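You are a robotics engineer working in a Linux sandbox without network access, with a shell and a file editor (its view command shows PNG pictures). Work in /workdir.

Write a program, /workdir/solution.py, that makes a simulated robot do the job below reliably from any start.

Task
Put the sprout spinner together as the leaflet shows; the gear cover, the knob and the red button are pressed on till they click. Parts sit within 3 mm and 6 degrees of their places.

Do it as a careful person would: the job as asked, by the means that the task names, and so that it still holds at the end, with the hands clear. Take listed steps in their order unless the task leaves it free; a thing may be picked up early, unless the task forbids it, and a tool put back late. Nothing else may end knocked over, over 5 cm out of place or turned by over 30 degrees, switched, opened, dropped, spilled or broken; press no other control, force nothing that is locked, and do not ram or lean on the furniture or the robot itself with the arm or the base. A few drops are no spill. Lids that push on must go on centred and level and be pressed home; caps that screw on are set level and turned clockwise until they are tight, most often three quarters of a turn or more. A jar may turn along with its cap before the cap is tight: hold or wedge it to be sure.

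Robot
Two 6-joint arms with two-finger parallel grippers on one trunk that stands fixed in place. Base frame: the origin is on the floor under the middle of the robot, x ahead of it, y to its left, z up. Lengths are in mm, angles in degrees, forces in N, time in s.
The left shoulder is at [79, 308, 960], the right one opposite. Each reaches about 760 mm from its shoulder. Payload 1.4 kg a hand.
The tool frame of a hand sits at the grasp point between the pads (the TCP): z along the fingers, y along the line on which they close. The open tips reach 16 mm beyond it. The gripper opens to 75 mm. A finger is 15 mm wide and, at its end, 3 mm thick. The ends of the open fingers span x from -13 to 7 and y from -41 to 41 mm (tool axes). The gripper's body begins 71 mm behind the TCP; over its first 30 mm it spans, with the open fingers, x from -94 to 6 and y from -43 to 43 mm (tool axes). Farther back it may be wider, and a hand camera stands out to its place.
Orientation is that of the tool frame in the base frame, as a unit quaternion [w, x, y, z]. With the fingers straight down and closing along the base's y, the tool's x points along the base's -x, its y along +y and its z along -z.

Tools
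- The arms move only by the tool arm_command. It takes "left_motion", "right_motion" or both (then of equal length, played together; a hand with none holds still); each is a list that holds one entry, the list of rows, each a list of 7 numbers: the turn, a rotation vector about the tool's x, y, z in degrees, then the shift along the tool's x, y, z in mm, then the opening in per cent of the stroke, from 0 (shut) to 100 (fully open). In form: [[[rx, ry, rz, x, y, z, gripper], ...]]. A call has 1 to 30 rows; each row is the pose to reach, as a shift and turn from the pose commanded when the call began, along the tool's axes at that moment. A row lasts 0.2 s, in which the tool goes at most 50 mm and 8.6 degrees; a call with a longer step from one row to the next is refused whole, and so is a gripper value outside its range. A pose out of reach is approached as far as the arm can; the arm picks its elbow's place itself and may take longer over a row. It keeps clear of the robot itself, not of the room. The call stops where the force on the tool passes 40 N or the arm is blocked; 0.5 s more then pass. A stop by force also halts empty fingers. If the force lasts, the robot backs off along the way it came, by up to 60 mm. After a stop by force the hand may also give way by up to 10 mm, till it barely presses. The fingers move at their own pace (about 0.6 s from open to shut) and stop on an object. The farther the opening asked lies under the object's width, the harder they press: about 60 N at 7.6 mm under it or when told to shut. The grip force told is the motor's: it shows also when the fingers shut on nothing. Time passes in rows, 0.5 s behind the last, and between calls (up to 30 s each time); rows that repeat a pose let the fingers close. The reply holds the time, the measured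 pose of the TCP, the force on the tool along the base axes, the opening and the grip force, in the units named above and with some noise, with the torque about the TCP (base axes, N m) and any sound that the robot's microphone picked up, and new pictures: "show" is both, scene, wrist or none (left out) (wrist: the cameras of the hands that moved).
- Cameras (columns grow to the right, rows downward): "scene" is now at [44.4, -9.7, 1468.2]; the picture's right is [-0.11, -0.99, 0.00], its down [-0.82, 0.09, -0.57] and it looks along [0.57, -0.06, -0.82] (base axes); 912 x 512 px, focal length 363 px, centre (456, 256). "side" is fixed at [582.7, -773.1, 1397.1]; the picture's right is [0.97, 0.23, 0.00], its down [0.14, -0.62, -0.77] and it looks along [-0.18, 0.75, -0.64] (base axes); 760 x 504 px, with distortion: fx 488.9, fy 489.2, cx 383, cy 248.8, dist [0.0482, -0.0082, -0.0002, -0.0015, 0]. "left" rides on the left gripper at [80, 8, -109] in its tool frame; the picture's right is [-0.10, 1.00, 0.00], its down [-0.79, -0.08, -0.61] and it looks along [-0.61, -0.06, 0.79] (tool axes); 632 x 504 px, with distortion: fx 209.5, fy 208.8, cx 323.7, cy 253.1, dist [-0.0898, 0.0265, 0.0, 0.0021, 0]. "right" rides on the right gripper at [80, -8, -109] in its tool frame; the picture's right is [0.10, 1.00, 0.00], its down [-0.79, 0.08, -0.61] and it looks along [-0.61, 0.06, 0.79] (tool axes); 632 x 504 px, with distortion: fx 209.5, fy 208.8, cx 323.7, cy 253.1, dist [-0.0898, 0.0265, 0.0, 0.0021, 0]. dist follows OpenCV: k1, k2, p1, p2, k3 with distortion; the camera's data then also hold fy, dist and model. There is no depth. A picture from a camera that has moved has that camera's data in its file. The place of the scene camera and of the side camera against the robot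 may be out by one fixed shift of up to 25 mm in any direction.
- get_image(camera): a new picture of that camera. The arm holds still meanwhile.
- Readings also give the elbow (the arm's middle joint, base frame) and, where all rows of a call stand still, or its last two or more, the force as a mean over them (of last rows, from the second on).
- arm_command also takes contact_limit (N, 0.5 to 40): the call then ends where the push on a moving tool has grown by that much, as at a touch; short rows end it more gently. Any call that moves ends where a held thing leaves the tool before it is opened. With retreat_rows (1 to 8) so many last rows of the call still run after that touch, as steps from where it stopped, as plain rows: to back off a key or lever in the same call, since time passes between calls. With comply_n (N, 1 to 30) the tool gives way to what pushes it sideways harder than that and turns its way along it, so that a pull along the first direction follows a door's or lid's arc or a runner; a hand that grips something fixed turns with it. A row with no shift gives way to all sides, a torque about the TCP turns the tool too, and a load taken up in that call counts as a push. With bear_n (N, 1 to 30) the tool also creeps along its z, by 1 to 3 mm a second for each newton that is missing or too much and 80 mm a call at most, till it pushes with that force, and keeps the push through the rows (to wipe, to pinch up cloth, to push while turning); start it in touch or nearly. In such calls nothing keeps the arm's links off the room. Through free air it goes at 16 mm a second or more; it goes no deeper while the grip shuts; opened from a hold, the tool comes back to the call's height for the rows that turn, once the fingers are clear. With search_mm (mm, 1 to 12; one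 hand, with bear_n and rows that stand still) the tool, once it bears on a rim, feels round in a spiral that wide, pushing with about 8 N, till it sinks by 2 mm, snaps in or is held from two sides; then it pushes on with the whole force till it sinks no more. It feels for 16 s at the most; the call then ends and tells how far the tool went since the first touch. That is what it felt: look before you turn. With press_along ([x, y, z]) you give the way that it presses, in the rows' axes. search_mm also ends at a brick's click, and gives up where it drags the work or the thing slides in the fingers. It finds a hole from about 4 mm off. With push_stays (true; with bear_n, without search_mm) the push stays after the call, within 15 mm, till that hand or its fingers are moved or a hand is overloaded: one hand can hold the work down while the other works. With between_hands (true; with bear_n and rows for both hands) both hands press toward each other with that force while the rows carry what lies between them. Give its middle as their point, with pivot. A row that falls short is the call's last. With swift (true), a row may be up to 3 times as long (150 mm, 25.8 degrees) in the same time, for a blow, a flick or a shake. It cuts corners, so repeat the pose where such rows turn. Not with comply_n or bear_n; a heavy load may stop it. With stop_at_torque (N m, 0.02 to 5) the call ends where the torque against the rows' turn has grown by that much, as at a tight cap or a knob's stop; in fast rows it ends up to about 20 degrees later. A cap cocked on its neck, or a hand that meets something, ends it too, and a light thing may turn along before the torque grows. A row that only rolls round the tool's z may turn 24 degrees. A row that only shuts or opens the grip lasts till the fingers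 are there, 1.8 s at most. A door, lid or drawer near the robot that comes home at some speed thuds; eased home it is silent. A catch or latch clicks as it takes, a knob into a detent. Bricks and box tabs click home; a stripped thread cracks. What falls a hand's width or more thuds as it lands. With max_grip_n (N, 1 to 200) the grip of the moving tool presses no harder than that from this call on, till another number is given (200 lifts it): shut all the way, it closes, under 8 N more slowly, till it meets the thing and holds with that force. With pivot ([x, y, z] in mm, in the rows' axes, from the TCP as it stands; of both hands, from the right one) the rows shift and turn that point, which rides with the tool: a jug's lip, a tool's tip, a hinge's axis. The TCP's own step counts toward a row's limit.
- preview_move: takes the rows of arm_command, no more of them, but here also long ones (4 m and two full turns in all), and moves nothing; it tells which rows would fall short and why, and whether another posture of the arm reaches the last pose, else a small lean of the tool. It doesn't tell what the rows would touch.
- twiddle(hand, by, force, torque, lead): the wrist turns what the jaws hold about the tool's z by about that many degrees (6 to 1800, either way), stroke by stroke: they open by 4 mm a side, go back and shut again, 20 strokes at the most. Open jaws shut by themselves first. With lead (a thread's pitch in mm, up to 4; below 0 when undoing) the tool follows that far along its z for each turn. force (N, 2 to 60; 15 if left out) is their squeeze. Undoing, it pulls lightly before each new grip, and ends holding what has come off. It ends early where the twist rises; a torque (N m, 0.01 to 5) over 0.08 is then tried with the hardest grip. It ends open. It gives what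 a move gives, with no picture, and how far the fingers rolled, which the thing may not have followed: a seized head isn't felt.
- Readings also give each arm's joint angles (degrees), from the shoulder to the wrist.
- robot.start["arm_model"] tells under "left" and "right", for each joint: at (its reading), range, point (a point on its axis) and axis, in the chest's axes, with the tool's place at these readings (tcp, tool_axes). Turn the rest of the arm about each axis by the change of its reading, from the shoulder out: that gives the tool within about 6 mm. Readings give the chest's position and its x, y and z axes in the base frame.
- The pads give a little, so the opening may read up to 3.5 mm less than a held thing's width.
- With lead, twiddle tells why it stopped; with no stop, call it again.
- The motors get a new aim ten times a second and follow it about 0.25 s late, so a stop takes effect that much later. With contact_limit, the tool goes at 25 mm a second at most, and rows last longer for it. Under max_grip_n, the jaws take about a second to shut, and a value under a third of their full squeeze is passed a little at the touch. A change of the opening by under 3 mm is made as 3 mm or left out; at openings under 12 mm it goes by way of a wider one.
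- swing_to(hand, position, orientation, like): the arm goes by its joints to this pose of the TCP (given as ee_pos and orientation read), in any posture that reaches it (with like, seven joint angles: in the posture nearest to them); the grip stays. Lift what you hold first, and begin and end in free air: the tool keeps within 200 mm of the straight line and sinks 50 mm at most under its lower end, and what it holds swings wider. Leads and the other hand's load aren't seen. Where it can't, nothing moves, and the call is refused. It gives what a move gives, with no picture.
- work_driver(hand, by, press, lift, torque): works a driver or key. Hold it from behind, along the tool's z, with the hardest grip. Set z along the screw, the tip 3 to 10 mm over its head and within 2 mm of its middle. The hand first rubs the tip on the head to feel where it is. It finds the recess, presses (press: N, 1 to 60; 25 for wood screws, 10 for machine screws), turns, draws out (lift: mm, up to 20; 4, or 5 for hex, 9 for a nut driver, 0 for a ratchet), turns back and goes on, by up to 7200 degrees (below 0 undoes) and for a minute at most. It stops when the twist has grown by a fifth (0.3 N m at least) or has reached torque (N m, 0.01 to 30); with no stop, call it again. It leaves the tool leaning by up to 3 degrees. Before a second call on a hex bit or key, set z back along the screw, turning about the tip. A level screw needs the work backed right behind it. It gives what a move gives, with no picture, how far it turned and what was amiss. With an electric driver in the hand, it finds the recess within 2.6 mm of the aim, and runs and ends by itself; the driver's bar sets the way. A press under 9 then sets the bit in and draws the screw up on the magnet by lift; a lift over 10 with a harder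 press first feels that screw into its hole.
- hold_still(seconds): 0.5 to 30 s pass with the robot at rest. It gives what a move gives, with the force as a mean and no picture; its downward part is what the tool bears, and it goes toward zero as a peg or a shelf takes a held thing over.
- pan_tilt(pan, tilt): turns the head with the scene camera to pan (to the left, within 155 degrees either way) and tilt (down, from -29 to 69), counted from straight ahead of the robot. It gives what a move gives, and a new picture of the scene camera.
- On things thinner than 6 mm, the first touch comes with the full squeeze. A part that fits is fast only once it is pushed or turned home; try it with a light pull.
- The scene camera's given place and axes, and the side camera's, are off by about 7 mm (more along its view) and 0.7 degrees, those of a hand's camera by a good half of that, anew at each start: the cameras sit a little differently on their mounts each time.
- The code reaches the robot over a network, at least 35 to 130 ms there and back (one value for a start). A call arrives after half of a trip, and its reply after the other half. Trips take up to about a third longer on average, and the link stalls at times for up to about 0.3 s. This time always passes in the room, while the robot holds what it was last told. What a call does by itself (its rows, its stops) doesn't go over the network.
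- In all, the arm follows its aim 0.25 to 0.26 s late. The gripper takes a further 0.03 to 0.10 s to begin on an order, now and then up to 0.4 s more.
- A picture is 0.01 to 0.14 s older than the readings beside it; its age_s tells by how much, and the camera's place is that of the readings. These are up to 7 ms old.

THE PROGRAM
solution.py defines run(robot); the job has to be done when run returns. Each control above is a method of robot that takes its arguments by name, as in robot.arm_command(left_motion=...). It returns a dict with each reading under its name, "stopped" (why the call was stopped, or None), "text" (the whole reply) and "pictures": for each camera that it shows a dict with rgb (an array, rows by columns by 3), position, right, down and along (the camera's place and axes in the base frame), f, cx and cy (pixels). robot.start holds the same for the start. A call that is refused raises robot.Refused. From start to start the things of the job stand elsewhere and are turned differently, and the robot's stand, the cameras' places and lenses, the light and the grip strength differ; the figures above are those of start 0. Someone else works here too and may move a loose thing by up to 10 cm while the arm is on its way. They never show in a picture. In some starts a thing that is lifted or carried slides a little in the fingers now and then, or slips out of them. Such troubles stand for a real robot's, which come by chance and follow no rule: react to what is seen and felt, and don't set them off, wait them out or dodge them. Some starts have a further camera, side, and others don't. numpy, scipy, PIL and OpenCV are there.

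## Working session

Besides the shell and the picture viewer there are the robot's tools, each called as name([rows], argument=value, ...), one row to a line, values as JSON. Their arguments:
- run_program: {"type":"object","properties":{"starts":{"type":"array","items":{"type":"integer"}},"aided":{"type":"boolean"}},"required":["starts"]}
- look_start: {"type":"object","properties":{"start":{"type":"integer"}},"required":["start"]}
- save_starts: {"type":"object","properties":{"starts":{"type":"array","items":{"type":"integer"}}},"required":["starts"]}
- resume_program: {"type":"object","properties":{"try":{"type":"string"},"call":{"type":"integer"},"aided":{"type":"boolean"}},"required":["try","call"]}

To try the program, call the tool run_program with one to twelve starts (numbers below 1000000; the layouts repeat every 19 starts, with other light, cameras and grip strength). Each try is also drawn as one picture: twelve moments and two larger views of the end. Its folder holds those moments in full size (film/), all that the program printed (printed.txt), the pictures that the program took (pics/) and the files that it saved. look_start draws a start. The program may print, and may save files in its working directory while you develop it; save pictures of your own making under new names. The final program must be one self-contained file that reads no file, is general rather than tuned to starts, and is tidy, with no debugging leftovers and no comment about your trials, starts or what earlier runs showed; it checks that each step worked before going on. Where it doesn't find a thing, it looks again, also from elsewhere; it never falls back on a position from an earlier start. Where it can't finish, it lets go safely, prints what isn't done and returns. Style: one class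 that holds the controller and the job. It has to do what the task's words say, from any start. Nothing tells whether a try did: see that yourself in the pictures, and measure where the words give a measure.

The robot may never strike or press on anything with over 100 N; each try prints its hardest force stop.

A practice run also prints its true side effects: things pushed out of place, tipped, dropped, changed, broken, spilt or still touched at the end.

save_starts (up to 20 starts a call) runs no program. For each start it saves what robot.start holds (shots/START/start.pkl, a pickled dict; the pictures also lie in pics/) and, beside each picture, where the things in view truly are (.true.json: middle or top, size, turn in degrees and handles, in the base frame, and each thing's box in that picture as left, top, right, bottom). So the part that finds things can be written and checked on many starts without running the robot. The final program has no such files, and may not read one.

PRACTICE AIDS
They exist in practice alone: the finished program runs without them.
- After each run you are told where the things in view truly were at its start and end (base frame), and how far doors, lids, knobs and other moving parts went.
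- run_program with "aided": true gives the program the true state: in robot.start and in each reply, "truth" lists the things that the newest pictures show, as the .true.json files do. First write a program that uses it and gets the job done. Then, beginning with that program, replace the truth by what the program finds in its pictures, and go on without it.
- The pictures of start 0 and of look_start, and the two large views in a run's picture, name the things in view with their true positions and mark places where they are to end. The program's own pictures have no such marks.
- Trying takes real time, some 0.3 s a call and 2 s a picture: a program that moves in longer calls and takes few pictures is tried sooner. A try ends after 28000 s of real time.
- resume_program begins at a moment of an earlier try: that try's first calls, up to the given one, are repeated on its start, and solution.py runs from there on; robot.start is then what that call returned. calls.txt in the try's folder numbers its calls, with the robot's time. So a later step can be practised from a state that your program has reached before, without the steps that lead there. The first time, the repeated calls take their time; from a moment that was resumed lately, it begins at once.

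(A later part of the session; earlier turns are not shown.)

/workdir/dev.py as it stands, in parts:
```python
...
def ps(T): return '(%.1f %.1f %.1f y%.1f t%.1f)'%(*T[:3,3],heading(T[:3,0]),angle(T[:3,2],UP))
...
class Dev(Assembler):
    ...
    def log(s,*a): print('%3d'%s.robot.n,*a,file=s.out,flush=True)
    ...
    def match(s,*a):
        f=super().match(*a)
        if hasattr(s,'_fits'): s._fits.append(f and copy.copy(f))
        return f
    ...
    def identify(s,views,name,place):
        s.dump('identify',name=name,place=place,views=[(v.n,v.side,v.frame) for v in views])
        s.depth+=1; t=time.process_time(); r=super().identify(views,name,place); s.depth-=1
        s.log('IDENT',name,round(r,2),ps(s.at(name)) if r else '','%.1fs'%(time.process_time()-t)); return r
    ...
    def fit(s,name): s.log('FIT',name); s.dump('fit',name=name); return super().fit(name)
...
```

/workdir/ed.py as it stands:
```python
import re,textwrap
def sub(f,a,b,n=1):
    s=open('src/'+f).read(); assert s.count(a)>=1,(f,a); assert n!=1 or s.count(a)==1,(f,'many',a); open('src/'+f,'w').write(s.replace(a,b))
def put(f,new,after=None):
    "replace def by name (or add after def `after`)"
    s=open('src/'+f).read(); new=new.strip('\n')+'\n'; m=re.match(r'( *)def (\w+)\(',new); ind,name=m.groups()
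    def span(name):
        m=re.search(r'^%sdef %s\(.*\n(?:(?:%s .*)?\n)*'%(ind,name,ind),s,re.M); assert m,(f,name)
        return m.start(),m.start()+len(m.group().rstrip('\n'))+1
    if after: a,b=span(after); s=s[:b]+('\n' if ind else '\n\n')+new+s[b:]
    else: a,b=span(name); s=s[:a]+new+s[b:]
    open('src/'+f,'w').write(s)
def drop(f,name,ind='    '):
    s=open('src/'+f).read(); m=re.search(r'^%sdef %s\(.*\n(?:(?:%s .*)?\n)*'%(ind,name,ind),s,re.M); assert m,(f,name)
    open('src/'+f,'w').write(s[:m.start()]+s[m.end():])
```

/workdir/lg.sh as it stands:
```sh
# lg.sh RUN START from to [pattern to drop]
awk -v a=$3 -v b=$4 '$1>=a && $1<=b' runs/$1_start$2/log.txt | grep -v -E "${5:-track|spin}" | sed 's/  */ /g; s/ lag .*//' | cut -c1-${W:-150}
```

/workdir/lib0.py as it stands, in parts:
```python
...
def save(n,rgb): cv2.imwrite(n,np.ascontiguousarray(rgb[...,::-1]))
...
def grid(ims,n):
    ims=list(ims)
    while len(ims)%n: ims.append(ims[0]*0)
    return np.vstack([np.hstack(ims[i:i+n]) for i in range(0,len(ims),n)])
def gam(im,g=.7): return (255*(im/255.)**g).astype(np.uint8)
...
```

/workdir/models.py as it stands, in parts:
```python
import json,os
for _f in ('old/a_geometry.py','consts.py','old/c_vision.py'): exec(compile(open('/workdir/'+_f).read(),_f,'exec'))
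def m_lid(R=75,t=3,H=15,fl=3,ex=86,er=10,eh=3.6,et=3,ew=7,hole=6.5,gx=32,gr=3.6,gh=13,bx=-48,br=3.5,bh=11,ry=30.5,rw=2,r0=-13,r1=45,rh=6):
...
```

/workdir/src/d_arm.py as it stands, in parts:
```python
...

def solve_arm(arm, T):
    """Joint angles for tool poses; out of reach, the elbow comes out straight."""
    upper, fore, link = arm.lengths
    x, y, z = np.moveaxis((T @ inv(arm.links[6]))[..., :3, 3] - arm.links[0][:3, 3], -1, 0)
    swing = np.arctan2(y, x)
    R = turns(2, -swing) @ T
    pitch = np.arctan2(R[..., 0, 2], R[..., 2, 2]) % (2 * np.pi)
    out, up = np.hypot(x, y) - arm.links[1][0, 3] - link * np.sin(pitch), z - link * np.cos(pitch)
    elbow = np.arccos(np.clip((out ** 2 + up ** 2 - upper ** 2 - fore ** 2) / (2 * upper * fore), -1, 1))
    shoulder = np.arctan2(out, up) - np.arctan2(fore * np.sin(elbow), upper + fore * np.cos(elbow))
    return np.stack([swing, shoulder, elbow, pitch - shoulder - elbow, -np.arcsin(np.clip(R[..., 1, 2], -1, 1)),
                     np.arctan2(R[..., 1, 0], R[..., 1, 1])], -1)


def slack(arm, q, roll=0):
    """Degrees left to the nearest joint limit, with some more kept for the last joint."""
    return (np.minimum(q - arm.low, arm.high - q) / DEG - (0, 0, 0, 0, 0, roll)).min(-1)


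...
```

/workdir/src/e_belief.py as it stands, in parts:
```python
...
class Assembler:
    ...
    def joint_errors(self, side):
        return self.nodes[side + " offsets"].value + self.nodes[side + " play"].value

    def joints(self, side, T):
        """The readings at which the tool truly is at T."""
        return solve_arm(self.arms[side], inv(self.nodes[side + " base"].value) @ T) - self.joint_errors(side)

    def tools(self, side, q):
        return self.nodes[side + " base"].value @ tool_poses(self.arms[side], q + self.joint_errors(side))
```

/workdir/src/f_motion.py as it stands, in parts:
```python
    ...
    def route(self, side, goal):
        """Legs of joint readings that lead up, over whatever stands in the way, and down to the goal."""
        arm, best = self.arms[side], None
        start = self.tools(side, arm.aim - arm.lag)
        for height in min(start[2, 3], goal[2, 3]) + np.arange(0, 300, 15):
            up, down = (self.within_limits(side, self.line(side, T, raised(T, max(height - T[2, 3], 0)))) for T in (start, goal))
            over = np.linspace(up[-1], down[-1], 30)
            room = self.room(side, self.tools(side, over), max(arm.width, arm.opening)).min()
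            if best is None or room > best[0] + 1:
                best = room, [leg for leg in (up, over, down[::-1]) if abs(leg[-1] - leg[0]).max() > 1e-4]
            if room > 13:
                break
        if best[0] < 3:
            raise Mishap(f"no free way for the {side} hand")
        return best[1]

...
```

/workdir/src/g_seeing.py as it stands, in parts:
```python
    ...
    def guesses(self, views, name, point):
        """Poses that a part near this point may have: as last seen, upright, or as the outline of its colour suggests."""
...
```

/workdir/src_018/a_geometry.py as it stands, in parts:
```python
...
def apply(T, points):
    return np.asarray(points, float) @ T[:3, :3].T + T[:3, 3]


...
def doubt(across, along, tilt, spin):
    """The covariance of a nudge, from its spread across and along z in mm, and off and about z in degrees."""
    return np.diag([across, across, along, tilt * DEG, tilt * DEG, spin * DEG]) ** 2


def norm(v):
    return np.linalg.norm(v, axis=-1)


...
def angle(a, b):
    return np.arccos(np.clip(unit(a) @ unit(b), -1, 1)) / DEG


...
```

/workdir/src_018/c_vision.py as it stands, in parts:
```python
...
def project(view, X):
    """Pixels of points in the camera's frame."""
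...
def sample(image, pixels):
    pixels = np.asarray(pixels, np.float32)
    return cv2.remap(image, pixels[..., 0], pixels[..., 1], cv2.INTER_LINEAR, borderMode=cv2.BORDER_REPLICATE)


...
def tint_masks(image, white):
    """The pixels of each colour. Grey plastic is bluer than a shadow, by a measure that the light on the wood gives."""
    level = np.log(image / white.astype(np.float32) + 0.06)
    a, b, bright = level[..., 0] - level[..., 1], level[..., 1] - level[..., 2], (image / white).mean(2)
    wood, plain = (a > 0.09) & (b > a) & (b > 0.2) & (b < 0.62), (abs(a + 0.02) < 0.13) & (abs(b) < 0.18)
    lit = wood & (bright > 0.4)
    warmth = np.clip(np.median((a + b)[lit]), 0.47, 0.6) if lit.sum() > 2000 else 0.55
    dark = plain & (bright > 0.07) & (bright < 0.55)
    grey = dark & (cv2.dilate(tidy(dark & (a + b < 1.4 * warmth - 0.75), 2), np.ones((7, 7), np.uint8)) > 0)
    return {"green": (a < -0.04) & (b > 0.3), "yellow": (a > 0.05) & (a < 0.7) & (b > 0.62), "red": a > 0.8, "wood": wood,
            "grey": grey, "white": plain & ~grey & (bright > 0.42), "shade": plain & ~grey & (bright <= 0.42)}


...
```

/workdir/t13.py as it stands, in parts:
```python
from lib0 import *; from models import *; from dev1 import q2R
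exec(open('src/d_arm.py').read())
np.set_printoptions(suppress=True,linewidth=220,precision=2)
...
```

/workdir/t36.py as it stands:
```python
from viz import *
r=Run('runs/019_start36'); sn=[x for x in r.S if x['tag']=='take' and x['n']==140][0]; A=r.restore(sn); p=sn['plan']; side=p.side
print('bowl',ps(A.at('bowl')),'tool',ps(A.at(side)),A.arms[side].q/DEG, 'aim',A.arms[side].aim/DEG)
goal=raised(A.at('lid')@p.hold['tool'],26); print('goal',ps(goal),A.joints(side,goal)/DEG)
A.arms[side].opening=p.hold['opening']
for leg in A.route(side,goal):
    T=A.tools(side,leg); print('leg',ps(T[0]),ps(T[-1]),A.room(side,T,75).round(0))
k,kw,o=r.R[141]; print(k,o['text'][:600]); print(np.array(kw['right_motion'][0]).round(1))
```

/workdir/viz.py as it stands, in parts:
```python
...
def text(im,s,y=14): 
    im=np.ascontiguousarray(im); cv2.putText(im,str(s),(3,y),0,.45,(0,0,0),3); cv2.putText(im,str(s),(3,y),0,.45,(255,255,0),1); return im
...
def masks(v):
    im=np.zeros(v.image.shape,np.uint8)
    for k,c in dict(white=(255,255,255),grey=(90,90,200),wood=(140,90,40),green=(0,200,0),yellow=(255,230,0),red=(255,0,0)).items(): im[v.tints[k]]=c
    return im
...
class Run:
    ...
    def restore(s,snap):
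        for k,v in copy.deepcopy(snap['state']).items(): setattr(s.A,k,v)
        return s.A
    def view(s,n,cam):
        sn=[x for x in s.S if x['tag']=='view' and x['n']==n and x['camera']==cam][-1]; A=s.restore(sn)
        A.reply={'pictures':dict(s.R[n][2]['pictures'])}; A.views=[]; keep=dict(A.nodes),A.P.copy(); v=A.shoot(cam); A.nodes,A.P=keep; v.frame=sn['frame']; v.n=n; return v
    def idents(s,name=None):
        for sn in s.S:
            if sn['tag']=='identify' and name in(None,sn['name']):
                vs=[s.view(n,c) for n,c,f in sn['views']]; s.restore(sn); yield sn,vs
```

```bash
cd /workdir; python - <<'E'
from ed import *
sub('d_arm.py','''def solve_arm(arm, T):
    """Joint angles for tool poses; out of reach, the elbow comes out straight."""''','''def solve_arm(arm, T, least_bend=0.0):
    """Joint angles for tool poses; out of reach, the arm points toward them with its elbow at the least bend."""''')
sub('d_arm.py','''(2 * upper * fore), -1, 1))''','''(2 * upper * fore), -1, np.cos(least_bend)))''')
sub('e_belief.py','''        return solve_arm(self.arms[side], inv(self.nodes[side + " base"].value) @ T) - self.joint_errors(side)''',
'''        arm, errors = self.arms[side], self.joint_errors(side)
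        return solve_arm(arm, inv(self.nodes[side + " base"].value) @ T, arm.low[2] + errors[2] - 1.5 * DEG) - errors''')
sub('f_motion.py','''            room = self.room(side, self.tools(side, over), max(arm.width, arm.opening)).min()
''','''            bent = [leg[1:][slack(arm, leg[1:]) < -1.4] for leg in (up, down)]
            room = self.room(side, self.tools(side, np.vstack([over, *bent])), max(arm.width, arm.opening)).min()
''')
E
python t36.py | head -5 | cut -c1-200; W=170 bash lg.sh 019 25 150 200 "spin|regain|track .* (board|bowl|cover|lid|plate|basket)|settle" | head -70
```

```text
bowl (480.3 -0.5 755.1 y-45.5 t0.1) tool (558.1 51.7 831.8 y-150.7 t146.0) [36.13 64.08 29.53 50.7   3.17  5.03] aim [36.05 64.1  30.13 50.23  3.24  5.34]
goal (554.5 -202.2 804.2 y-105.3 t160.1) [  9.7   55.21  48.36  65.95 -18.74 -64.5 ]
leg (559.3 50.6 832.7 y-151.4 t145.6) (551.7 45.0 891.1 y-151.4 t145.6) [ 14.  16.  20.  24.  26.  29.  31.  34.  56.  56.  56. 120.]
leg (551.7 45.0 891.1 y-151.4 t145.6) (554.5 -202.2 894.2 y-105.3 t160.1) [120. 118.  56.  56.  56.  56.  56.  56.  56.  56.  44.  36.  30.  26.  25.  27.  31.  36.  56.  56.  56.  56.  56.  56. 118. 
leg (554.5 -202.2 894.2 y-105.3 t160.1) (554.5 -202.2 804.2 y-105.3 t160.1) [122. 114. 106.  98.  90.  81.  73.  65.  54.  49.  41.  25.]
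150 glide 33.5 went 26.8 over -4.2 F [ 0.1 1. -1. ] 
151 SEATED lid True (0.0 0.1 0.2 y-0.4 t0.2) bowl (445.9 -10.4 755.3 y-88.4 t0.2)
151 TRUE {'name': 'large gear', 'centre': [439.0, -230.0, 771.0], 'size': [47.0, 48.0, 30.0], 'yaw': -90.0, 'tilt': 0, 'foot_top_z': [756.0, 786.0]}
151 FIT small gear
154 IDENT small gear 0.44 (424.2 97.9 754.2 y-9.8 t0.1) 0.8s
155 track left small gear OK q0.34 c0.67 s1 d[-0.3 0.1 -0.1 -0.6 -0.7 0.2]
156 track left small gear OK q0.36 c0.98 s1 d[-0. -1.3 1. -0.4 -0.2 -0.3]
156 square small gear [ 36. 72. -72. -36.] [0.2 0.18 0.18 0.17] (424.0 98.0 754.5 y25.9 t0.2)
156 PLAN small gear left cost 1.4 pitch 30/30 yaw 62/-142 w 22.8 to (446.4 -10.4 823.2 y-178.1 t0.1) 0.2s
156 TAKE small gear
160 track left small gear OK q0.36 c1.00 s3 d[ 0.2 0.5 0.4 1.6 -0.6 0.4] | q0.39 c1.00 s14 d[ 0.9 1.4 1.1 -0. -0.1 1.9]
167 track left small gear OK q0.31 c1.00 s5 d[ 1.7 -1.1 0.1 -0.4 -1. 0.3]
168 !! stopped in row 6 (left hand): the force on the tool passed its limit at 43 N (the readings are from after the stop); the commanded pose is now the measured one ['s
168 >>> the left arm was stopped: stopped in row 6 (left hand): the force on the tool passed its limit at 43 N (the readings are from after the stop); the commanded pose 
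168 FIT small gear
172 IDENT small gear 0.47 (423.8 98.4 754.7 y25.0 t0.1) 0.9s
173 track left small gear OK q0.36 c0.73 s6 d[ 0.1 -1.6 0.2 -0.9 -0. 0.5]
174 track left small gear OK q0.38 c0.91 s2 d[-0.6 -0.5 0.6 -0.7 0.7 0.2]
174 square small gear [ 0. 72. 36. -72.] [0.22 0.18 0.18 0.17] (423.9 98.4 754.3 y25.1 t0.1)
174 PLAN small gear left cost 1.4 pitch 30/30 yaw 61/-142 w 22.8 to (446.4 -10.5 823.3 y-178.1 t0.2) 0.2s
174 TAKE small gear
176 track left small gear NO q0.01 c0.00 s0 d[ 0. 0.1 -0. 0.1 0. -0. ] | q0.00 c0.00 s28 d[ 2.4 -1.4 -0.4 -0.1 -0.2 0.4]
176 >>> the small gear is no longer where it was
176 FIT small gear
179 IDENT small gear 0 0.1s
181 spot small gear [506. 77. 765.]
183 IDENT small gear 0 0.6s
185 IDENT small gear 0 0.7s
187 spot small gear [ 424. -152. 765.]
190 IDENT small gear 0 0.1s
192 spot small gear [486. 54. 765.]
194 IDENT small gear 0 0.6s
196 spot small gear [ 512. -407. 765.]
198 IDENT small gear 0 0.0s
200 spot small gear None
```

```bash
cd /workdir; cat > t37.py <<'E'
from viz import *
r=Run('runs/019_start25'); 
for n in (160,166,167,168):
    k,kw,o=r.R[n]; print(n,k,o.get('left_ee_pos'),o.get('left_joint angles'),o.get('left_wrist_force'),o.get('left_torque'),o.get('left_gripper_width'))
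print(r.R[168][2]['stopped']); print(np.array(r.R[168][1]['left_motion'][0]).round(1))
sn=[x for x in r.S if x['tag']=='view' and x['n']==167][0]; A=r.restore(sn); p=[x for x in r.S if x['tag']=='take' and x['n']==156][0]['plan']
print(ps(A.at('left')),ps(A.at('small gear')@p.hold['tool']),A.arms['left'].lag/DEG, A.arms['left'].q/DEG,A.arms['left'].low/DEG,A.arms['left'].high/DEG)
for k in A.known: print(k,ps(A.at(k)))
E
python t37.py; grep -E "^1(5[7-9]|6[0-8]) .*settle" runs/019_start25/log.txt; python pv.py 019 25 small_gear 160 167 176 183 185 194 m=4 c=3
```

```text
160 get_image None None None None None
166 arm_command [421.2, 94.7, 847.1] [11.0, 47.8, 0.0, 82.6, 60.1, 53.5, 71.2] [-3.2, 16.4, 27.3] [-0.19, -0.49, 0.25] 36.5
167 get_image None None None None None
168 arm_command [416.0, 90.8, 857.7] [11.2, 48.3, 0.0, 80.9, 63.8, 51.3, 69.0] [1.5, -0.2, 0.7] [-0.05, 0.05, -0.01] 37.1
stopped in row 6 (left hand): the force on the tool passed its limit at 43 N (the readings are from after the stop); the commanded pose is now the measured one
[[ -0.6  -3.    1.2 -12.2   0.3   9.9  49.1]
 [ -1.2  -5.9   2.3 -24.5   0.7  19.5  49.1]
 [ -1.2  -5.9   2.3 -24.5   0.7  19.5  49.1]
 [ -1.5  -6.2   2.  -25.3   1.7  22.9  49.1]
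 [ -1.8  -6.4   1.6 -26.1   2.8  26.3  49.1]
 [ -2.   -6.6   1.4 -26.6   3.6  28.6  49.1]
 [ -2.1  -6.7   1.2 -27.    4.   30.   49.1]
 [ -2.2  -6.8   1.1 -27.2   4.3  30.9  49.1]
 [ -2.2  -6.8   1.1 -27.2   4.3  30.9  49.1]]
(424.8 93.8 842.0 y-117.0 t143.4) (426.6 102.8 784.9 y-118.2 t150.1) [ -4.82   7.56   3.2   -8.14 -10.88  -2.71] [-11.    47.79  68.85  73.91  36.54 -71.16] [-170.    -85.     27.    -71.25  -85.   -115.  ] [145.   115.   158.25  98.75  85.   115.  ]
knob (511.4 -420.6 754.7 y-0.1 t0.0)
bowl (446.2 -10.5 755.4 y-88.6 t0.1)
small gear (424.1 98.1 754.4 y25.8 t0.1)
crank (443.0 -341.7 754.7 y90.3 t0.1)
plate (446.5 -10.4 810.5 y-88.1 t0.2)
button (658.5 253.2 754.7 y-0.1 t0.0)
basket (445.7 -10.7 761.9 y-88.0 t0.5)
large gear (441.7 -230.5 754.7 y-0.1 t0.0)
gear cover (442.1 212.8 754.7 y-134.9 t0.0)
lid (446.1 -10.6 831.6 y-88.9 t0.1)
166    settle 6 miss 10.24 dz 42.1 lag [ -4.82   7.56   3.2   -8.14 -10.88  -2.71]
```

View /workdir/v/a.png

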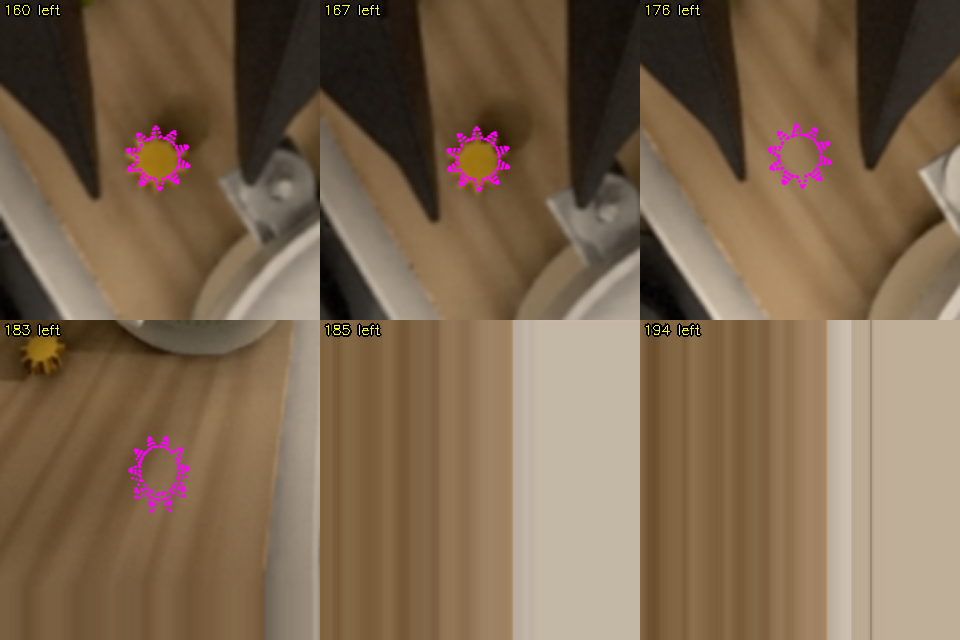

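```bash
cd /workdir; cat > t38.py <<'E'
from viz import *
r=Run('runs/019_start25'); ims=[]
for sn,vs in r.idents('small gear'):
    if sn['n'] in (183,185,194):
        A=r.A; print(sn['n'],apply(A.at('board'),sn['place']).round())
        for v in vs:
            u=project(v,apply(A.at('board',v.frame),sn['place'])); im=gam(np.clip(v.image,0,255),.7); cv2.circle(im,(int(u[0]),int(u[1])),8,(255,0,255),1)
            ims.append(text(cv2.resize(im[::-1,::-1],None,fx=.6,fy=.6),v.n))
        G=A.guesses(vs,'small gear',sn['place']); print([ps(A.at('board')@g) for g in G])
save('v/a.png',grid(ims,2))
E
python t38.py
```

```text
183 [447.  67. 855.]
['(468.3 78.1 837.4 y112.9 t126.8)', '(462.4 95.4 827.7 y-7.3 t88.6)', '(451.0 76.9 822.0 y3.4 t46.5)', '(459.9 76.4 843.2 y-68.8 t160.1)', '(466.2 91.5 823.8 y-7.1 t55.9)', '(457.8 77.6 815.7 y-1.6 t19.6)']
185 [506.  77. 765.]
['(493.7 82.1 801.3 y-50.0 t129.4)', '(476.5 66.7 797.1 y-93.1 t102.4)', '(480.4 62.6 796.2 y-51.2 t102.5)', '(486.3 75.6 779.9 y9.1 t16.5)', '(500.1 63.5 789.9 y30.4 t70.1)', '(492.8 78.9 784.1 y-0.6 t30.4)']
194 [486.  54. 765.]
['(476.0 93.1 794.6 y1.2 t90.8)', '(475.0 93.3 796.3 y12.0 t97.7)', '(486.8 75.8 802.1 y134.8 t113.6)', '(468.9 75.7 784.2 y-11.8 t28.3)', '(468.8 75.7 784.3 y-12.6 t28.6)', '(471.1 73.0 806.4 y-45.8 t144.7)']
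```

View /workdir/v/a.png

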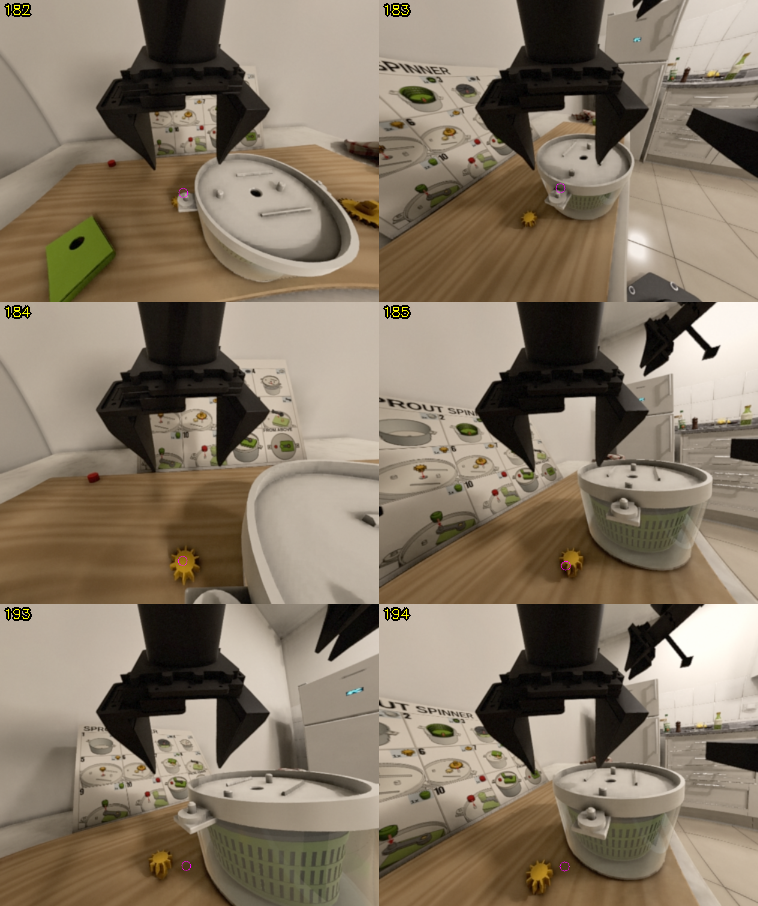

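```bash
cd /workdir; cat > t38.py <<'E'
from viz import *
r=Run('runs/019_start25'); ims=[]
for sn,vs in r.idents('small gear'):
    if sn['n'] in (185,194):
        A=r.A
        for v in vs:
            m=masks(v); ims.append(text(cv2.resize(m[::-1,::-1],None,fx=.6,fy=.6),v.n))
            l=np.log(v.image/A.white[v.side].astype(np.float32)+.06); b=l[...,1]-l[...,2]; a=l[...,0]-l[...,1]; w=v.tints['wood']|v.tints['yellow']
            print(A.white[v.side],np.percentile(b[w],[5,50,90,97,99,99.8]).round(2),np.percentile(a[w],[5,50,90,97,99,99.8]).round(2))
save('v/a.png',grid(ims,2))
E
python t38.py
```

```text
[155.16 140.75 124.75] [0.35 0.44 0.59 0.71 1.61 1.75] [0.21 0.25 0.29 0.32 0.36 0.46]
[155.16 140.75 124.75] [0.26 0.42 0.55 0.7  1.25 1.52] [0.15 0.24 0.29 0.32 0.41 0.57]
[155.16 140.75 124.75] [0.33 0.44 0.56 0.88 1.35 1.53] [0.2  0.25 0.29 0.34 0.43 0.56]
[155.16 140.75 124.75] [0.26 0.43 0.57 0.97 1.45 1.56] [0.15 0.24 0.29 0.34 0.43 0.59]
```

View /workdir/v/a.png

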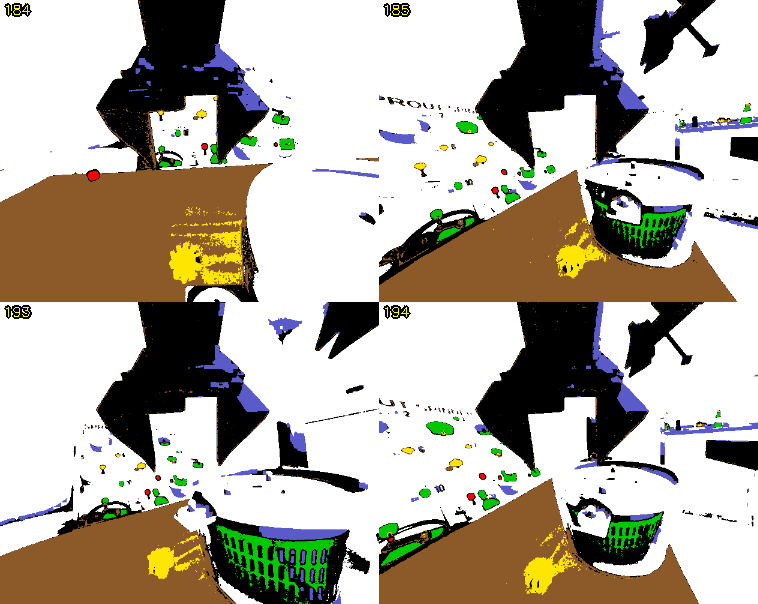

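```bash
cd /workdir; cat > t39.py <<'E'
from viz import *
import glob
for f in sorted(glob.glob('runs/019_start*')+glob.glob('runs/015_start*')):
    r=Run(f); out={}
    for sn in r.S:
        if sn['tag']!='view': continue
        st=sn['state']
        if sn['camera']!='scene' and sn['n']%3: continue
        v=None
        for name in ('small gear','large gear'):
            if name not in st['known'] or name in st['placed']: continue
            A=r.restore(sn); T=A.at(name,sn['frame'])
            if sn['camera']!='scene' and (norm(T[:3,3])>220 or angle(T[:3,3],UP)>45): continue
            v=v or r.view(sn['n'],sn['camera']); fit=A.match(v,name,doubt(1,1,2,2))
            if not fit or fit.quality<.2: continue
            l=np.log(v.image/A.white[v.side].astype(np.float32)+.06); b=l[...,1]-l[...,2]
            m=np.zeros(b.shape,np.uint8); cv2.fillConvexPoly(m,cv2.convexHull(project(v,apply(fit.T,A.parts[name].hull)).astype(np.int32)),1)
            g=sample(b,project(v,apply(fit.T,A.parts[name].inner))[None])[0]
            ring=(cv2.dilate(m,np.ones((61,61)))>0)&(cv2.dilate(m,np.ones((7,7)))==0)&(v.tints['wood']|v.tints['yellow'])
            if ring.sum()>300 and len(out.setdefault(v.side,[]))<8: out[v.side].append([*np.percentile(g,[15,50]),np.median(b[v.tints['wood']]),np.percentile(b[ring],97)])
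    print(f[5:], ' | '.join('%s n%d gear15 %.2f gear50 %.2f wood %.2f shade %.2f'%(k[:2],len(o),np.median(o,0)[0],np.min(o,0)[1],np.median(o,0)[2],np.percentile(o,80,axis=0)[3]) for k,o in out.items()))
E
python t39.py
```

```text
015_start10 ri n3 gear15 1.18 gear50 1.30 wood 0.31 shade 0.41
015_start14 ri n8 gear15 1.12 gear50 0.98 wood 0.32 shade 0.40
015_start19 ri n6 gear15 1.35 gear50 1.31 wood 0.31 shade 0.38
015_start21 ri n5 gear15 1.37 gear50 1.32 wood 0.33 shade 0.41
015_start27 ri n2 gear15 1.37 gear50 1.51 wood 0.33 shade 0.41 | sc n2 gear15 0.89 gear50 1.05 wood 0.32 shade 0.36
015_start4 ri n8 gear15 1.18 gear50 1.33 wood 0.31 shade 0.38
015_start5 ri n8 gear15 0.91 gear50 0.74 wood 0.33 shade 0.40
015_start7 ri n6 gear15 1.00 gear50 1.40 wood 0.35 shade 1.65
019_start13 sc n8 gear15 0.85 gear50 0.94 wood 0.30 shade 0.33
019_start16 ri n5 gear15 1.23 gear50 1.32 wood 0.36 shade 0.46
019_start20 ri n8 gear15 1.21 gear50 1.15 wood 0.33 shade 0.42
019_start22 sc n2 gear15 0.85 gear50 1.00 wood 0.31 shade 0.40 | le n7 gear15 1.07 gear50 1.00 wood 0.33 shade 0.39 | ri n3 gear15 0.98 gear50 1.23 wood 0.32 shade 0.94
019_start23 le n8 gear15 0.81 gear50 0.84 wood 0.37 shade 0.53 | ri n4 gear15 1.29 gear50 1.30 wood 0.34 shade 1.64
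019_start25 le n3 gear15 0.98 gear50 1.22 wood 0.39 shade 0.54 | ri n6 gear15 1.10 gear50 -0.04 wood 0.35 shade 0.51 | sc n8 gear15 1.06 gear50 1.28 wood 0.34 shade 0.40
019_start28 ri n8 gear15 1.25 gear50 1.27 wood 0.34 shade 0.48
019_start31 ri n8 gear15 1.34 gear50 1.43 wood 0.37 shade 0.51
019_start36 ri n7 gear15 1.30 gear50 1.25 wood 0.32 shade 1.09 | sc n2 gear15 0.95 gear50 1.06 wood 0.33 shade 1.12
019_start37 ri n8 gear15 0.97 gear50 0.87 wood 0.31 shade 1.11 | le n4 gear15 1.18 gear50 1.36 wood 0.33 shade 0.46
019_start38 ri n8 gear15 1.11 gear50 0.91 wood 0.31 shade 1.03
019_start46 ri n8 gear15 1.23 gear50 1.30 wood 0.33 shade 0.53
```

```bash
cd /workdir; python - <<'E'
from ed import *
sub('c_vision.py','''    warmth = np.clip(np.median((a + b)[lit]), 0.47, 0.6) if lit.sum() > 2000 else 0.55
''','''    warmth, tan = (np.median((a + b)[lit]), np.median(b[lit])) if lit.sum() > 2000 else (0.55, 0.35)
''')
sub('c_vision.py','a + b < 1.4 * warmth - 0.75','a + b < 1.4 * np.clip(warmth, 0.47, 0.6) - 0.75')
sub('c_vision.py','''    return {"green": (a < -0.04) & (b > 0.3), "yellow": (a > 0.05) & (a < 0.7) & (b > 0.62), "red": a > 0.8, "wood": wood,
''','''    yellow = (a > 0.05) & (a < 0.7) & (b > max(0.62, 1.9 * tan))
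    return {"green": (a < -0.04) & (b > 0.3), "yellow": yellow, "red": a > 0.8, "wood": wood,
''')
E
cat > t38.py <<'E'
from viz import *
r=Run('runs/019_start25'); ims=[]
for sn,vs in r.idents('small gear'):
    if sn['n'] in (183,185,194):
        A=r.A; q=A.identify(vs,'small gear',sn['place']); print(sn['n'],q,ps(A.at('small gear')))
E
python t38.py; W=150 bash lg.sh 019 13 0 130 "spin|regain|track|settle|mount|board|glide|descend" | sed -n '11,70p'
```

```text
183 False (423.9 98.3 754.4 y25.1 t0.1)
185 0.44581826893511184 (500.9 75.5 754.8 y-4.6 t0.2)
194 0.4173576674947973 (500.6 74.9 754.8 y-8.6 t0.1)
 5 spot crank [ 462. -274. 779.]
 5 spot button [685. 309. 775.]
 8 IDENT bowl 0.74 (618.9 21.3 754.8 y-89.7 t0.1) 2.4s
 8 IDENT basket 0.49 (638.5 213.0 750.8 y2.7 t0.4) 1.1s
 8 IDENT plate 0.89 (523.6 410.2 754.5 y-0.8 t0.9) 0.2s
 12 IDENT lid 0.9 (629.9 -208.3 749.1 y-89.4 t0.2) 3.6s
 12 IDENT gear cover 1.04 (478.3 -28.7 750.1 y-13.6 t0.1) 1.2s
 12 IDENT crank 0.77 (455.3 -275.3 751.0 y25.2 t0.0) 1.1s
 15 IDENT bowl 0 1.5s
 17 spot bowl [563. 77. 797.]
 19 IDENT bowl 0.71 (566.0 75.0 754.0 y-87.9 t0.2) 0.9s
 22 IDENT gear cover 1.03 (480.2 -32.6 753.7 y166.5 t0.1) 0.6s
 22 PLAN gear cover left cost 2.4 pitch 30/30 yaw -14/75 w 58.0 to (464.1 264.7 753.8 y-105.0 t0.0) 0.1s
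 22 TAKE gear cover
 29 grip 0 w 56.6 f 56.2
 29 load gear cover True [-1.6 0.2 -2.4 -0.7 -0.2 -0. ] w 56.6 
 31 load gear cover True [-1.6 0.3 -2.5 -0.3 -0.2 -0.3] w 56.6 
 33 load gear cover True [-1.7 0.2 -2.3 -0.5 0.1 -0.2] w 56.6 
 40 grip 66.6 w 66.7 f 0.2
 44 IDENT bowl 0.71 (566.7 75.2 754.6 y-87.9 t0.2) 1.4s
 44 PLAN bowl left cost 0.5 pitch 13/13 yaw -118/-75 w 3.0 to (483.9 -5.5 754.2 y-45.0 t0.0) 0.3s
 44 TAKE bowl
 50 grip 0 w 3.4 f 55.8
 50 load bowl True [-4.1 1. -0.5 0. -1.1 2.8] w 3.4 
 53 load bowl True [-3.8 0.7 -0.8 0.2 -0.7 2.9] w 3.4 
 54 load bowl True [ 5.8 2.9 -5.5 -1.2 6. 4. ] w 2.2 
 62 !! stopped in row 4 (left hand): the held thing left the tool; the commanded pose is now the measured one ['stopped in row 4 (left hand): the held
 62 >>> the left arm was stopped: stopped in row 4 (left hand): the held thing left the tool; the commanded pose is now the measured one
 66 IDENT bowl 0 1.3s
 68 spot bowl None
 69 spot bowl None
 70 !! None ['heard: thud']
 70 spot bowl [609. 375. 798.]
 72 IDENT bowl 0 0.8s
 74 spot bowl [515. 409. 798.]
 77 IDENT bowl 0.25 (518.3 401.1 754.1 y-55.4 t0.3) 0.9s
 77 PLAN bowl left cost 0.5 pitch 22/22 yaw -70/-45 w 3.0 to (484.0 -5.3 753.9 y-30.0 t0.0) 0.1s
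 77 TAKE bowl
 88 grip 0 w 0.0 f 43.6
 88 load bowl True [-8.9 -4.8 -1.5 2.4 -9.3 -2. ] w 0.0 
 90 load bowl True [ 1.6 -0.6 -4.9 -0.3 0.7 -2.1] w 0.0 
 92 load bowl False [ 1.6 -0.6 -4.9 -0.3 0.6 -2.1] w 0.0 
 97 grip 14.0 w 14.1 f 0.0
102 IDENT bowl 0 1.3s
104 spot bowl [509. 395. 798.]
106 IDENT bowl 0.26 (510.5 398.9 758.6 y-53.5 t3.3) 0.8s
106 PLAN bowl left cost 0.4 pitch 16/13 yaw 6/30 w 3.0 to (483.8 -5.4 754.2 y-30.0 t0.0) 0.1s
106 TAKE bowl
109 >>> the bowl is no longer where it was
111 IDENT bowl 0 1.3s
113 spot bowl None
114 spot bowl None
115 spot bowl None
117 spot bowl None
119 spot bowl None
120 spot bowl None
122 spot bowl None
122 >>> the bowl is not to be seen
124 spot bowl None
125 spot bowl None
```

```bash
cd /workdir; W=170 bash lg.sh 019 13 44 64 "spin|regain|track .* (board|plate|lid|basket)"; python - <<'E'
from viz import *
r=Run('runs/019_start13')
for n in range(49,64):
    k,kw,o=r.R[n]
    if 'left_ee_pos' in o: print(n,o['t'],o['left_ee_pos'],o['left_gripper_width'],o['left_gripper_force'],o['left_wrist_force'],[ (t['centre'],t['tilt']) for t in o.get('truth',[]) if 'bowl' in t['name']])
E
python pv.py 019 13 bowl 50 53 54 65 66 76 m=1.2 c=3
```

```text
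 44 track left gear cover NO -
 44 IDENT bowl 0.71 (566.7 75.2 754.6 y-87.9 t0.2) 1.4s
 44 PLAN bowl left cost 0.5 pitch 13/13 yaw -118/-75 w 3.0 to (483.9 -5.5 754.2 y-45.0 t0.0) 0.3s
 44 TAKE bowl
 45 track left gear cover OK q0.77 c1.00 s1 d[-0.2 0.2 1.7 0.3 -0. 0.1]
 45 track left bowl OK q0.59 c1.00 s5 d[ 0.3 1.1 -0.7 -0.4 0.2 -0. ] | q0.59 c1.00 s6 d[ 0.5 1. -0.4 -0.5 0.3 0. ]
 46 settle 1 miss 0.72 dz -0.6
 47 track left bowl OK q0.58 c1.00 s2 d[-0. 0.4 -0.8 -0.2 0.3 -0.1]
 48 glide -14.9 went -13.6 over 1.4 F [ 1.5 -0.6 0.2] 
 49 glide -1.4 went -0.6 over 2.1 F [ 0.2 -0.4 1.5] 
 49 descend left -0.0
 50 grip 0 w 3.4 f 55.8
 50 track left bowl OK q0.51 c1.00 s31 d[ 1.3 3. 0.8 -0.4 -1.5 2.2] | q0.55 c1.00 s46 d[ 1.1 3.3 2.1 -1. -1.8 2. ]
 50 load bowl True [-4.1 1. -0.5 0. -1.1 2.8] w 3.4 
 51 glide 22.0 went 7.8 over -13.2 F [-0.4 1.2 -2.7] 
 52 glide 5.0 went 2.8 over -15.4 F [-0.3 -0.3 -2.5] 
 53 glide 5.0 went 5.1 over -15.3 F [ 1. -0.3 -2.5] 
 53 track left bowl OK q0.54 c1.00 s2 d[-0.5 0. -0.6 0.4 -0.3 0. ] | q0.54 c1.00 s3 d[-0.6 0.1 -0.8 0.4 -0.3 -0. ]
 53 load bowl True [-3.8 0.7 -0.8 0.2 -0.7 2.9] w 3.4 
 54 track left gear cover NO -
 54 track left bowl OK q0.08 c1.00 s3 d[ 0. 0.1 -0.4 -0.4 -0.5 0.1] | q0.23 c1.00 s1280 d[ 1.3 -4.9 -9.9 6.7 -0. 1.4]
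 54 load bowl True [ 5.8 2.9 -5.5 -1.2 6. 4. ] w 2.2 
 60 settle 6 miss 5.97 dz 8.3
 61 glide -16.9 went -11.6 over 5.3 F [-6.5 -0.5 14.9] 
 62 !! stopped in row 4 (left hand): the held thing left the tool; the commanded pose is now the measured one ['stopped in row 4 (left hand): the held thing left the tool
 62 >>> the left arm was stopped: stopped in row 4 (left hand): the held thing left the tool; the commanded pose is now the measured one
49 171.7 [501.2, 101.7, 828.4] 23.2 0.0 [0.2, -0.4, 1.5] [([565.0, 71.0, 799.0], 0)]
50 173.3 [500.9, 101.7, 827.2] 3.4 55.8 [-1.4, -0.2, 1.3] [([563.0, 69.0, 800.0], 1)]
51 175.6 [492.8, 105.5, 834.7] 3.4 55.8 [-0.4, 1.2, -2.7] [([553.0, 73.0, 803.0], 3)]
52 177.2 [491.7, 105.8, 837.5] 3.4 55.8 [-0.3, -0.3, -2.5] [([552.0, 74.0, 805.0], 3)]
53 178.8 [491.7, 105.9, 842.6] 3.4 55.7 [1.0, -0.3, -2.5] [([552.0, 73.0, 811.0], 3)]
54 181.9 [414.6, -21.6, 845.9] 2.2 56.6 [-0.5, 1.5, 1.3] [([492.0, 8.0, 802.0], 3)]
55 184.4 [415.9, -20.5, 845.8] 2.2 56.3 [1.0, 1.5, 6.3] [([492.0, 8.0, 801.0], 1)]
56 186.8 [405.9, -43.0, 844.7] 1.9 56.2 [-1.7, 1.8, 7.0] [([479.0, 1.0, 814.0], 15)]
57 189.1 [406.7, -43.9, 843.8] 2.1 56.0 [-2.2, -0.4, 11.1] [([479.0, -1.0, 815.0], 17)]
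58 191.7 [407.3, -43.3, 843.4] 1.9 55.9 [-6.8, 4.4, 10.2] [([479.0, -1.0, 815.0], 17)]
59 194.0 [409.9, -38.5, 844.0] 1.8 56.1 [-3.9, 2.2, 12.7] [([482.0, 2.0, 812.0], 13)]
60 196.4 [408.4, -39.1, 842.5] 1.9 56.0 [-2.7, 0.4, 13.3] [([481.0, 2.0, 813.0], 14)]
61 198.9 [395.8, -49.0, 831.1] 2.9 55.9 [-6.5, -0.5, 14.9] [([468.0, -10.0, 824.0], 30)]
62 200.6 [401.9, -38.5, 789.0] 0.0 40.7 [0.7, 1.9, -0.1] [([436.0, -37.0, 830.0], 70)]
63 201.3 [401.7, -38.8, 789.0] 0.0 40.8 [0.1, -0.6, 0.4] [([436.0, -37.0, 830.0], 70)]
```

View /workdir/v/a.png

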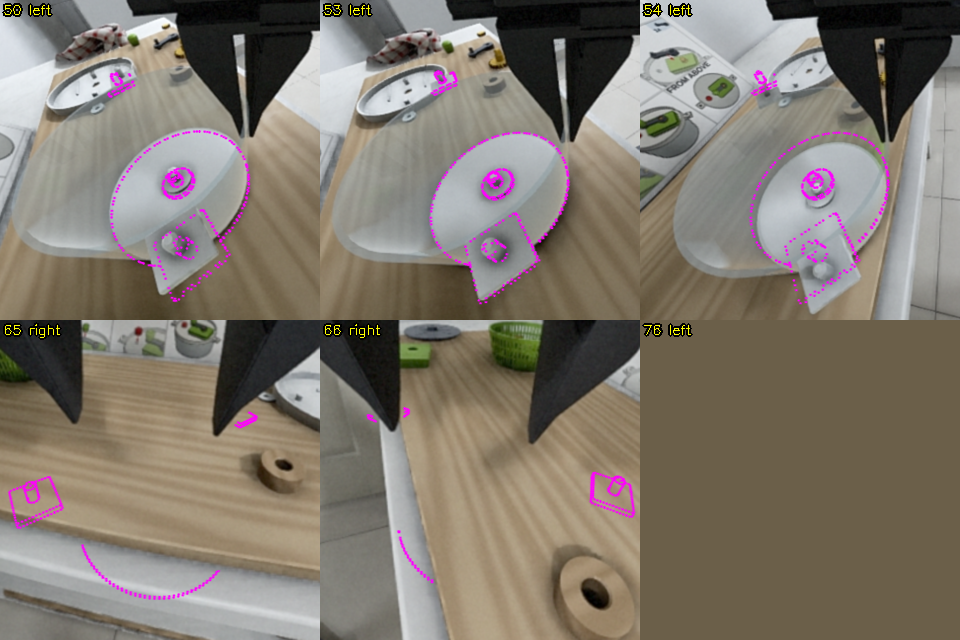

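```bash
cd /workdir; python - <<'E'
import re,glob,numpy as np
for f in sorted(glob.glob('runs/019_start*/log.txt')+glob.glob('runs/015_start*/log.txt')):
    last=None; out=[]
    for l in open(f):
        if ' TAKE ' in l: last=None
        m=re.match(r'\s*(\d+)\s+load (.*) (True|False) \[(.*)\] w ([\d.]+)',l)
        if m:
            v=np.array(m[4].split(),float)
            if m[3]=='False': out.append('%s %s LOST w%s'%(m[1],m[2],m[5]))
            elif last is not None and (abs(v-last)[:3].max()>1.5 or abs(v-last)[3:].max()>3) and m[2]!='gear cover': out.append('%s %s %s'%(m[1],m[2],(v-last).round()))
            last=v
        if 'left the tool' in l and '>>>' not in l: out.append(l.split()[0]+' LEFT')
    print(f[5:16],'; '.join(out)[:420])
E
```

```text
015_start10 
015_start14 
015_start19 
015_start21 
015_start27 
015_start4/ 
015_start5/ 
015_start7/ 
019_start13 54 bowl [10.  2. -5. -1.  7.  1.]; 62 LEFT; 90 bowl [10.  4. -3. -3. 10. -0.]; 92 bowl LOST w0.0
019_start16 
019_start20 331 crank [-1. -0. -1. -1. 10. -0.]; 433 button LOST w18.6
019_start22 68 bowl [-2. -1. -0.  2.  2.  2.]
019_start23 74 bowl [-1.  3.  2. -2.  1.  1.]; 416 button LOST w18.7; 418 button LOST w18.7; 419 button LOST w18.7; 434 button LOST w18.5; 435 button LOST w18.5
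019_start25 
019_start28 49 bowl [-6. -1.  4.  1. -4.  0.]; 211 large gear [ 0. -0. -4.  2. -1. -4.]
019_start31 25 bowl [ 1. -1.  2.  1.  0.  2.]
019_start36 95 basket [-0.  0.  0.  0. -5.  0.]; 195 lid [ 2.  0.  4. -4. -1. -2.]; 228 lid [ 2.  1.  6. -4. -1. -1.]; 261 lid [ 1.  1.  6. -3. -0. -1.]
019_start37 
019_start38 310 gear cover LOST w56.5
019_start46 93 basket [ -3.   0.   5.  -0. -18.   0.]; 166 lid [ 2. -0.  3.  1.  3.  0.]
```

```bash
cd /workdir; grep -E "FIT|>>>|!!|IDENT gear|PLAN gear|LYING" runs/019_start38/log.txt | sed -n '/FIT gear cover/,$p' | sed 's/  */ /g' | cut -c1-150 | head -40
```

```text
261 FIT gear cover
264 IDENT gear cover 0.69 (450.6 188.9 756.1 y-76.7 t0.3) 0.6s
264 PLAN gear cover None
264 PLAN gear cover left cost 2.2 pitch 10/10 yaw -77/90 w 58.0 to (510.4 210.3 756.5 y90.0 t0.0) 0.1s
283 FIT gear cover
285 IDENT gear cover 0.9 (510.7 211.1 756.2 y90.5 t0.0) 0.5s
285 PLAN gear cover left cost 1.1 pitch 30/30 yaw -89/-27 w 58.0 to (458.8 9.4 837.8 y153.4 t0.2) 0.1s
304 !! None ['the left tool went since the first touch: [-0.5, 0.0, 1.3]']
308 !! stopped in row 13 (left hand): the arm was blocked; the commanded pose is now the measured one ['stopped in row 13 (left hand): the arm was blo
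308 >>> the left arm was stopped: stopped in row 13 (left hand): the arm was blocked; the commanded pose is now the measured one
308 LYING gear cover left cost 1.1 pitch 45/30 yaw -27/-59 w 58.0 to (462.2 198.2 756.5 y121.1 t0.0) 0.1s
325 FIT gear cover
327 IDENT gear cover 0.38 (520.1 199.9 756.1 y144.5 t0.1) 0.7s
327 PLAN gear cover left cost 1.1 pitch 30/30 yaw -35/-27 w 58.0 to (459.8 9.4 837.6 y153.3 t0.2) 0.0s
328 >>> the gear cover is no longer where it was
328 FIT gear cover
330 IDENT gear cover 0.34 (592.6 194.0 756.0 y-47.2 t0.0) 0.6s
330 PLAN gear cover None
330 PLAN gear cover left cost 5.5 pitch 20/20 yaw -47/90 w 58.0 to (546.1 222.6 756.1 y90.0 t0.0) 0.0s
331 >>> the gear cover is no longer where it was
331 FIT gear cover
333 IDENT gear cover 0.16 (656.2 174.4 784.1 y-21.1 t165.3) 0.7s
333 PLAN gear cover None
333 PLAN gear cover None
333 LYING gear cover left cost 78.6 pitch 49/61 yaw -19/-268 w 58.0 to (498.3 217.1 792.9 y-76.3 t59.4) 0.2s
333 LYING gear cover None
334 >>> the gear cover is no longer where it was
334 FIT gear cover
336 IDENT gear cover 0.75 (683.5 170.5 755.4 y134.4 t0.0) 0.7s
336 PLAN gear cover left cost 6.1 pitch 50/50 yaw -46/-27 w 58.0 to (459.7 9.2 837.2 y153.2 t0.2) 0.0s
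369 !! None ['the left tool went since the first touch: [3.2, -0.6, -4.0]']
372 !! stopped in row 12 (left hand): the arm was blocked; the commanded pose is now the measured one ['stopped in row 12 (left hand): the arm was blo
372 >>> the left arm was stopped: stopped in row 12 (left hand): the arm was blocked; the commanded pose is now the measured one
372 LYING gear cover left cost 5.1 pitch 66/43 yaw -25/-59 w 58.0 to (462.1 198.3 755.5 y120.3 t0.0) 0.1s
388 FIT gear cover
390 IDENT gear cover 0.13 (465.7 198.4 755.5 y125.6 t0.0) 0.7s
390 PLAN gear cover left cost 1.1 pitch 30/30 yaw -54/-27 w 58.0 to (458.5 9.7 836.5 y153.1 t0.2) 0.0s
391 >>> the gear cover is no longer where it was
391 FIT gear cover
392 !! None ['heard: thud']
```

```bash
cd /workdir; W=150 bash lg.sh 019 38 308 331 "spin|regain|track .* (board|plate|lid|basket|bowl|large)"; python pv.py 019 38 gear_cover 310 326 327 328 329 330 m=2.5 c=3
```

```text
308 !! stopped in row 13 (left hand): the arm was blocked; the commanded pose is now the measured one ['stopped in row 13 (left hand): the arm was blo
308 >>> the left arm was stopped: stopped in row 13 (left hand): the arm was blocked; the commanded pose is now the measured one
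308 LYING gear cover left cost 1.1 pitch 45/30 yaw -27/-59 w 58.0 to (462.2 198.2 756.5 y121.1 t0.0) 0.1s
310 track left gear cover NO q0.01 c0.38 s0 d[-0. 0. -0. -0. 0. 0.] | q0.08 c0.58 s194 d[ 0. 1. -1.6 9.1 -1. -0.4]
310 load gear cover False [-1.8 0.1 1.6 0. -0.2 -0.3] w 56.5 
316 settle 6 miss 4.25 dz 2.5
317 glide -18.5 went -15.1 over 3.4 F [-3.1 2.8 13.8] 
318 glide -3.4 went -0.2 over 6.6 F [-3.4 3.8 15. ] 
319 glide -3.2 went -0.3 over 9.5 F [-4.2 1.7 17.4] 
319 descend left 2.1
320 glide 7.0 went 0.5 over 3.0 F [-2.5 3. 13.6] 
321 grip 66.9 w 66.6 f 0.1
322 glide 30.0 went 2.0 over -29.0 F [ 0.5 1. -0.8] 
323 glide 5.0 went 2.9 over -31.1 F [ 0.7 0.2 -0.6] 
324 glide 5.0 went 4.9 over -31.2 F [-0.6 0.2 -0.5] 
325 glide 5.0 went 5.0 over -31.2 F [ 1.1 -0.3 -0.9] 
325 FIT gear cover
327 IDENT gear cover 0.38 (520.1 199.9 756.1 y144.5 t0.1) 0.7s
327 PLAN gear cover left cost 1.1 pitch 30/30 yaw -35/-27 w 58.0 to (459.8 9.4 837.6 y153.3 t0.2) 0.0s
327 TAKE gear cover
328 track left gear cover NO q0.05 c0.56 s2 d[-1.2 0.2 -0.3 0. 0. 0. ] | q0.15 c0.59 s33 d[-1.5 1.5 1.6 -0.5 -3.1 1.7]
328 >>> the gear cover is no longer where it was
328 FIT gear cover
330 IDENT gear cover 0.34 (592.6 194.0 756.0 y-47.2 t0.0) 0.6s
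330 PLAN gear cover None
330 PLAN gear cover left cost 5.5 pitch 20/20 yaw -47/90 w 58.0 to (546.1 222.6 756.1 y90.0 t0.0) 0.0s
330 TAKE gear cover
331 track left gear cover NO q0.01 c0.33 s0 d[ 0.2 0.1 -0. -0. -0. 0. ] | q0.13 c0.42 s58 d[ 8.5 -0.1 0. 0.1 2.3 -1.9]
331 >>> the gear cover is no longer where it was
331 FIT gear cover
```

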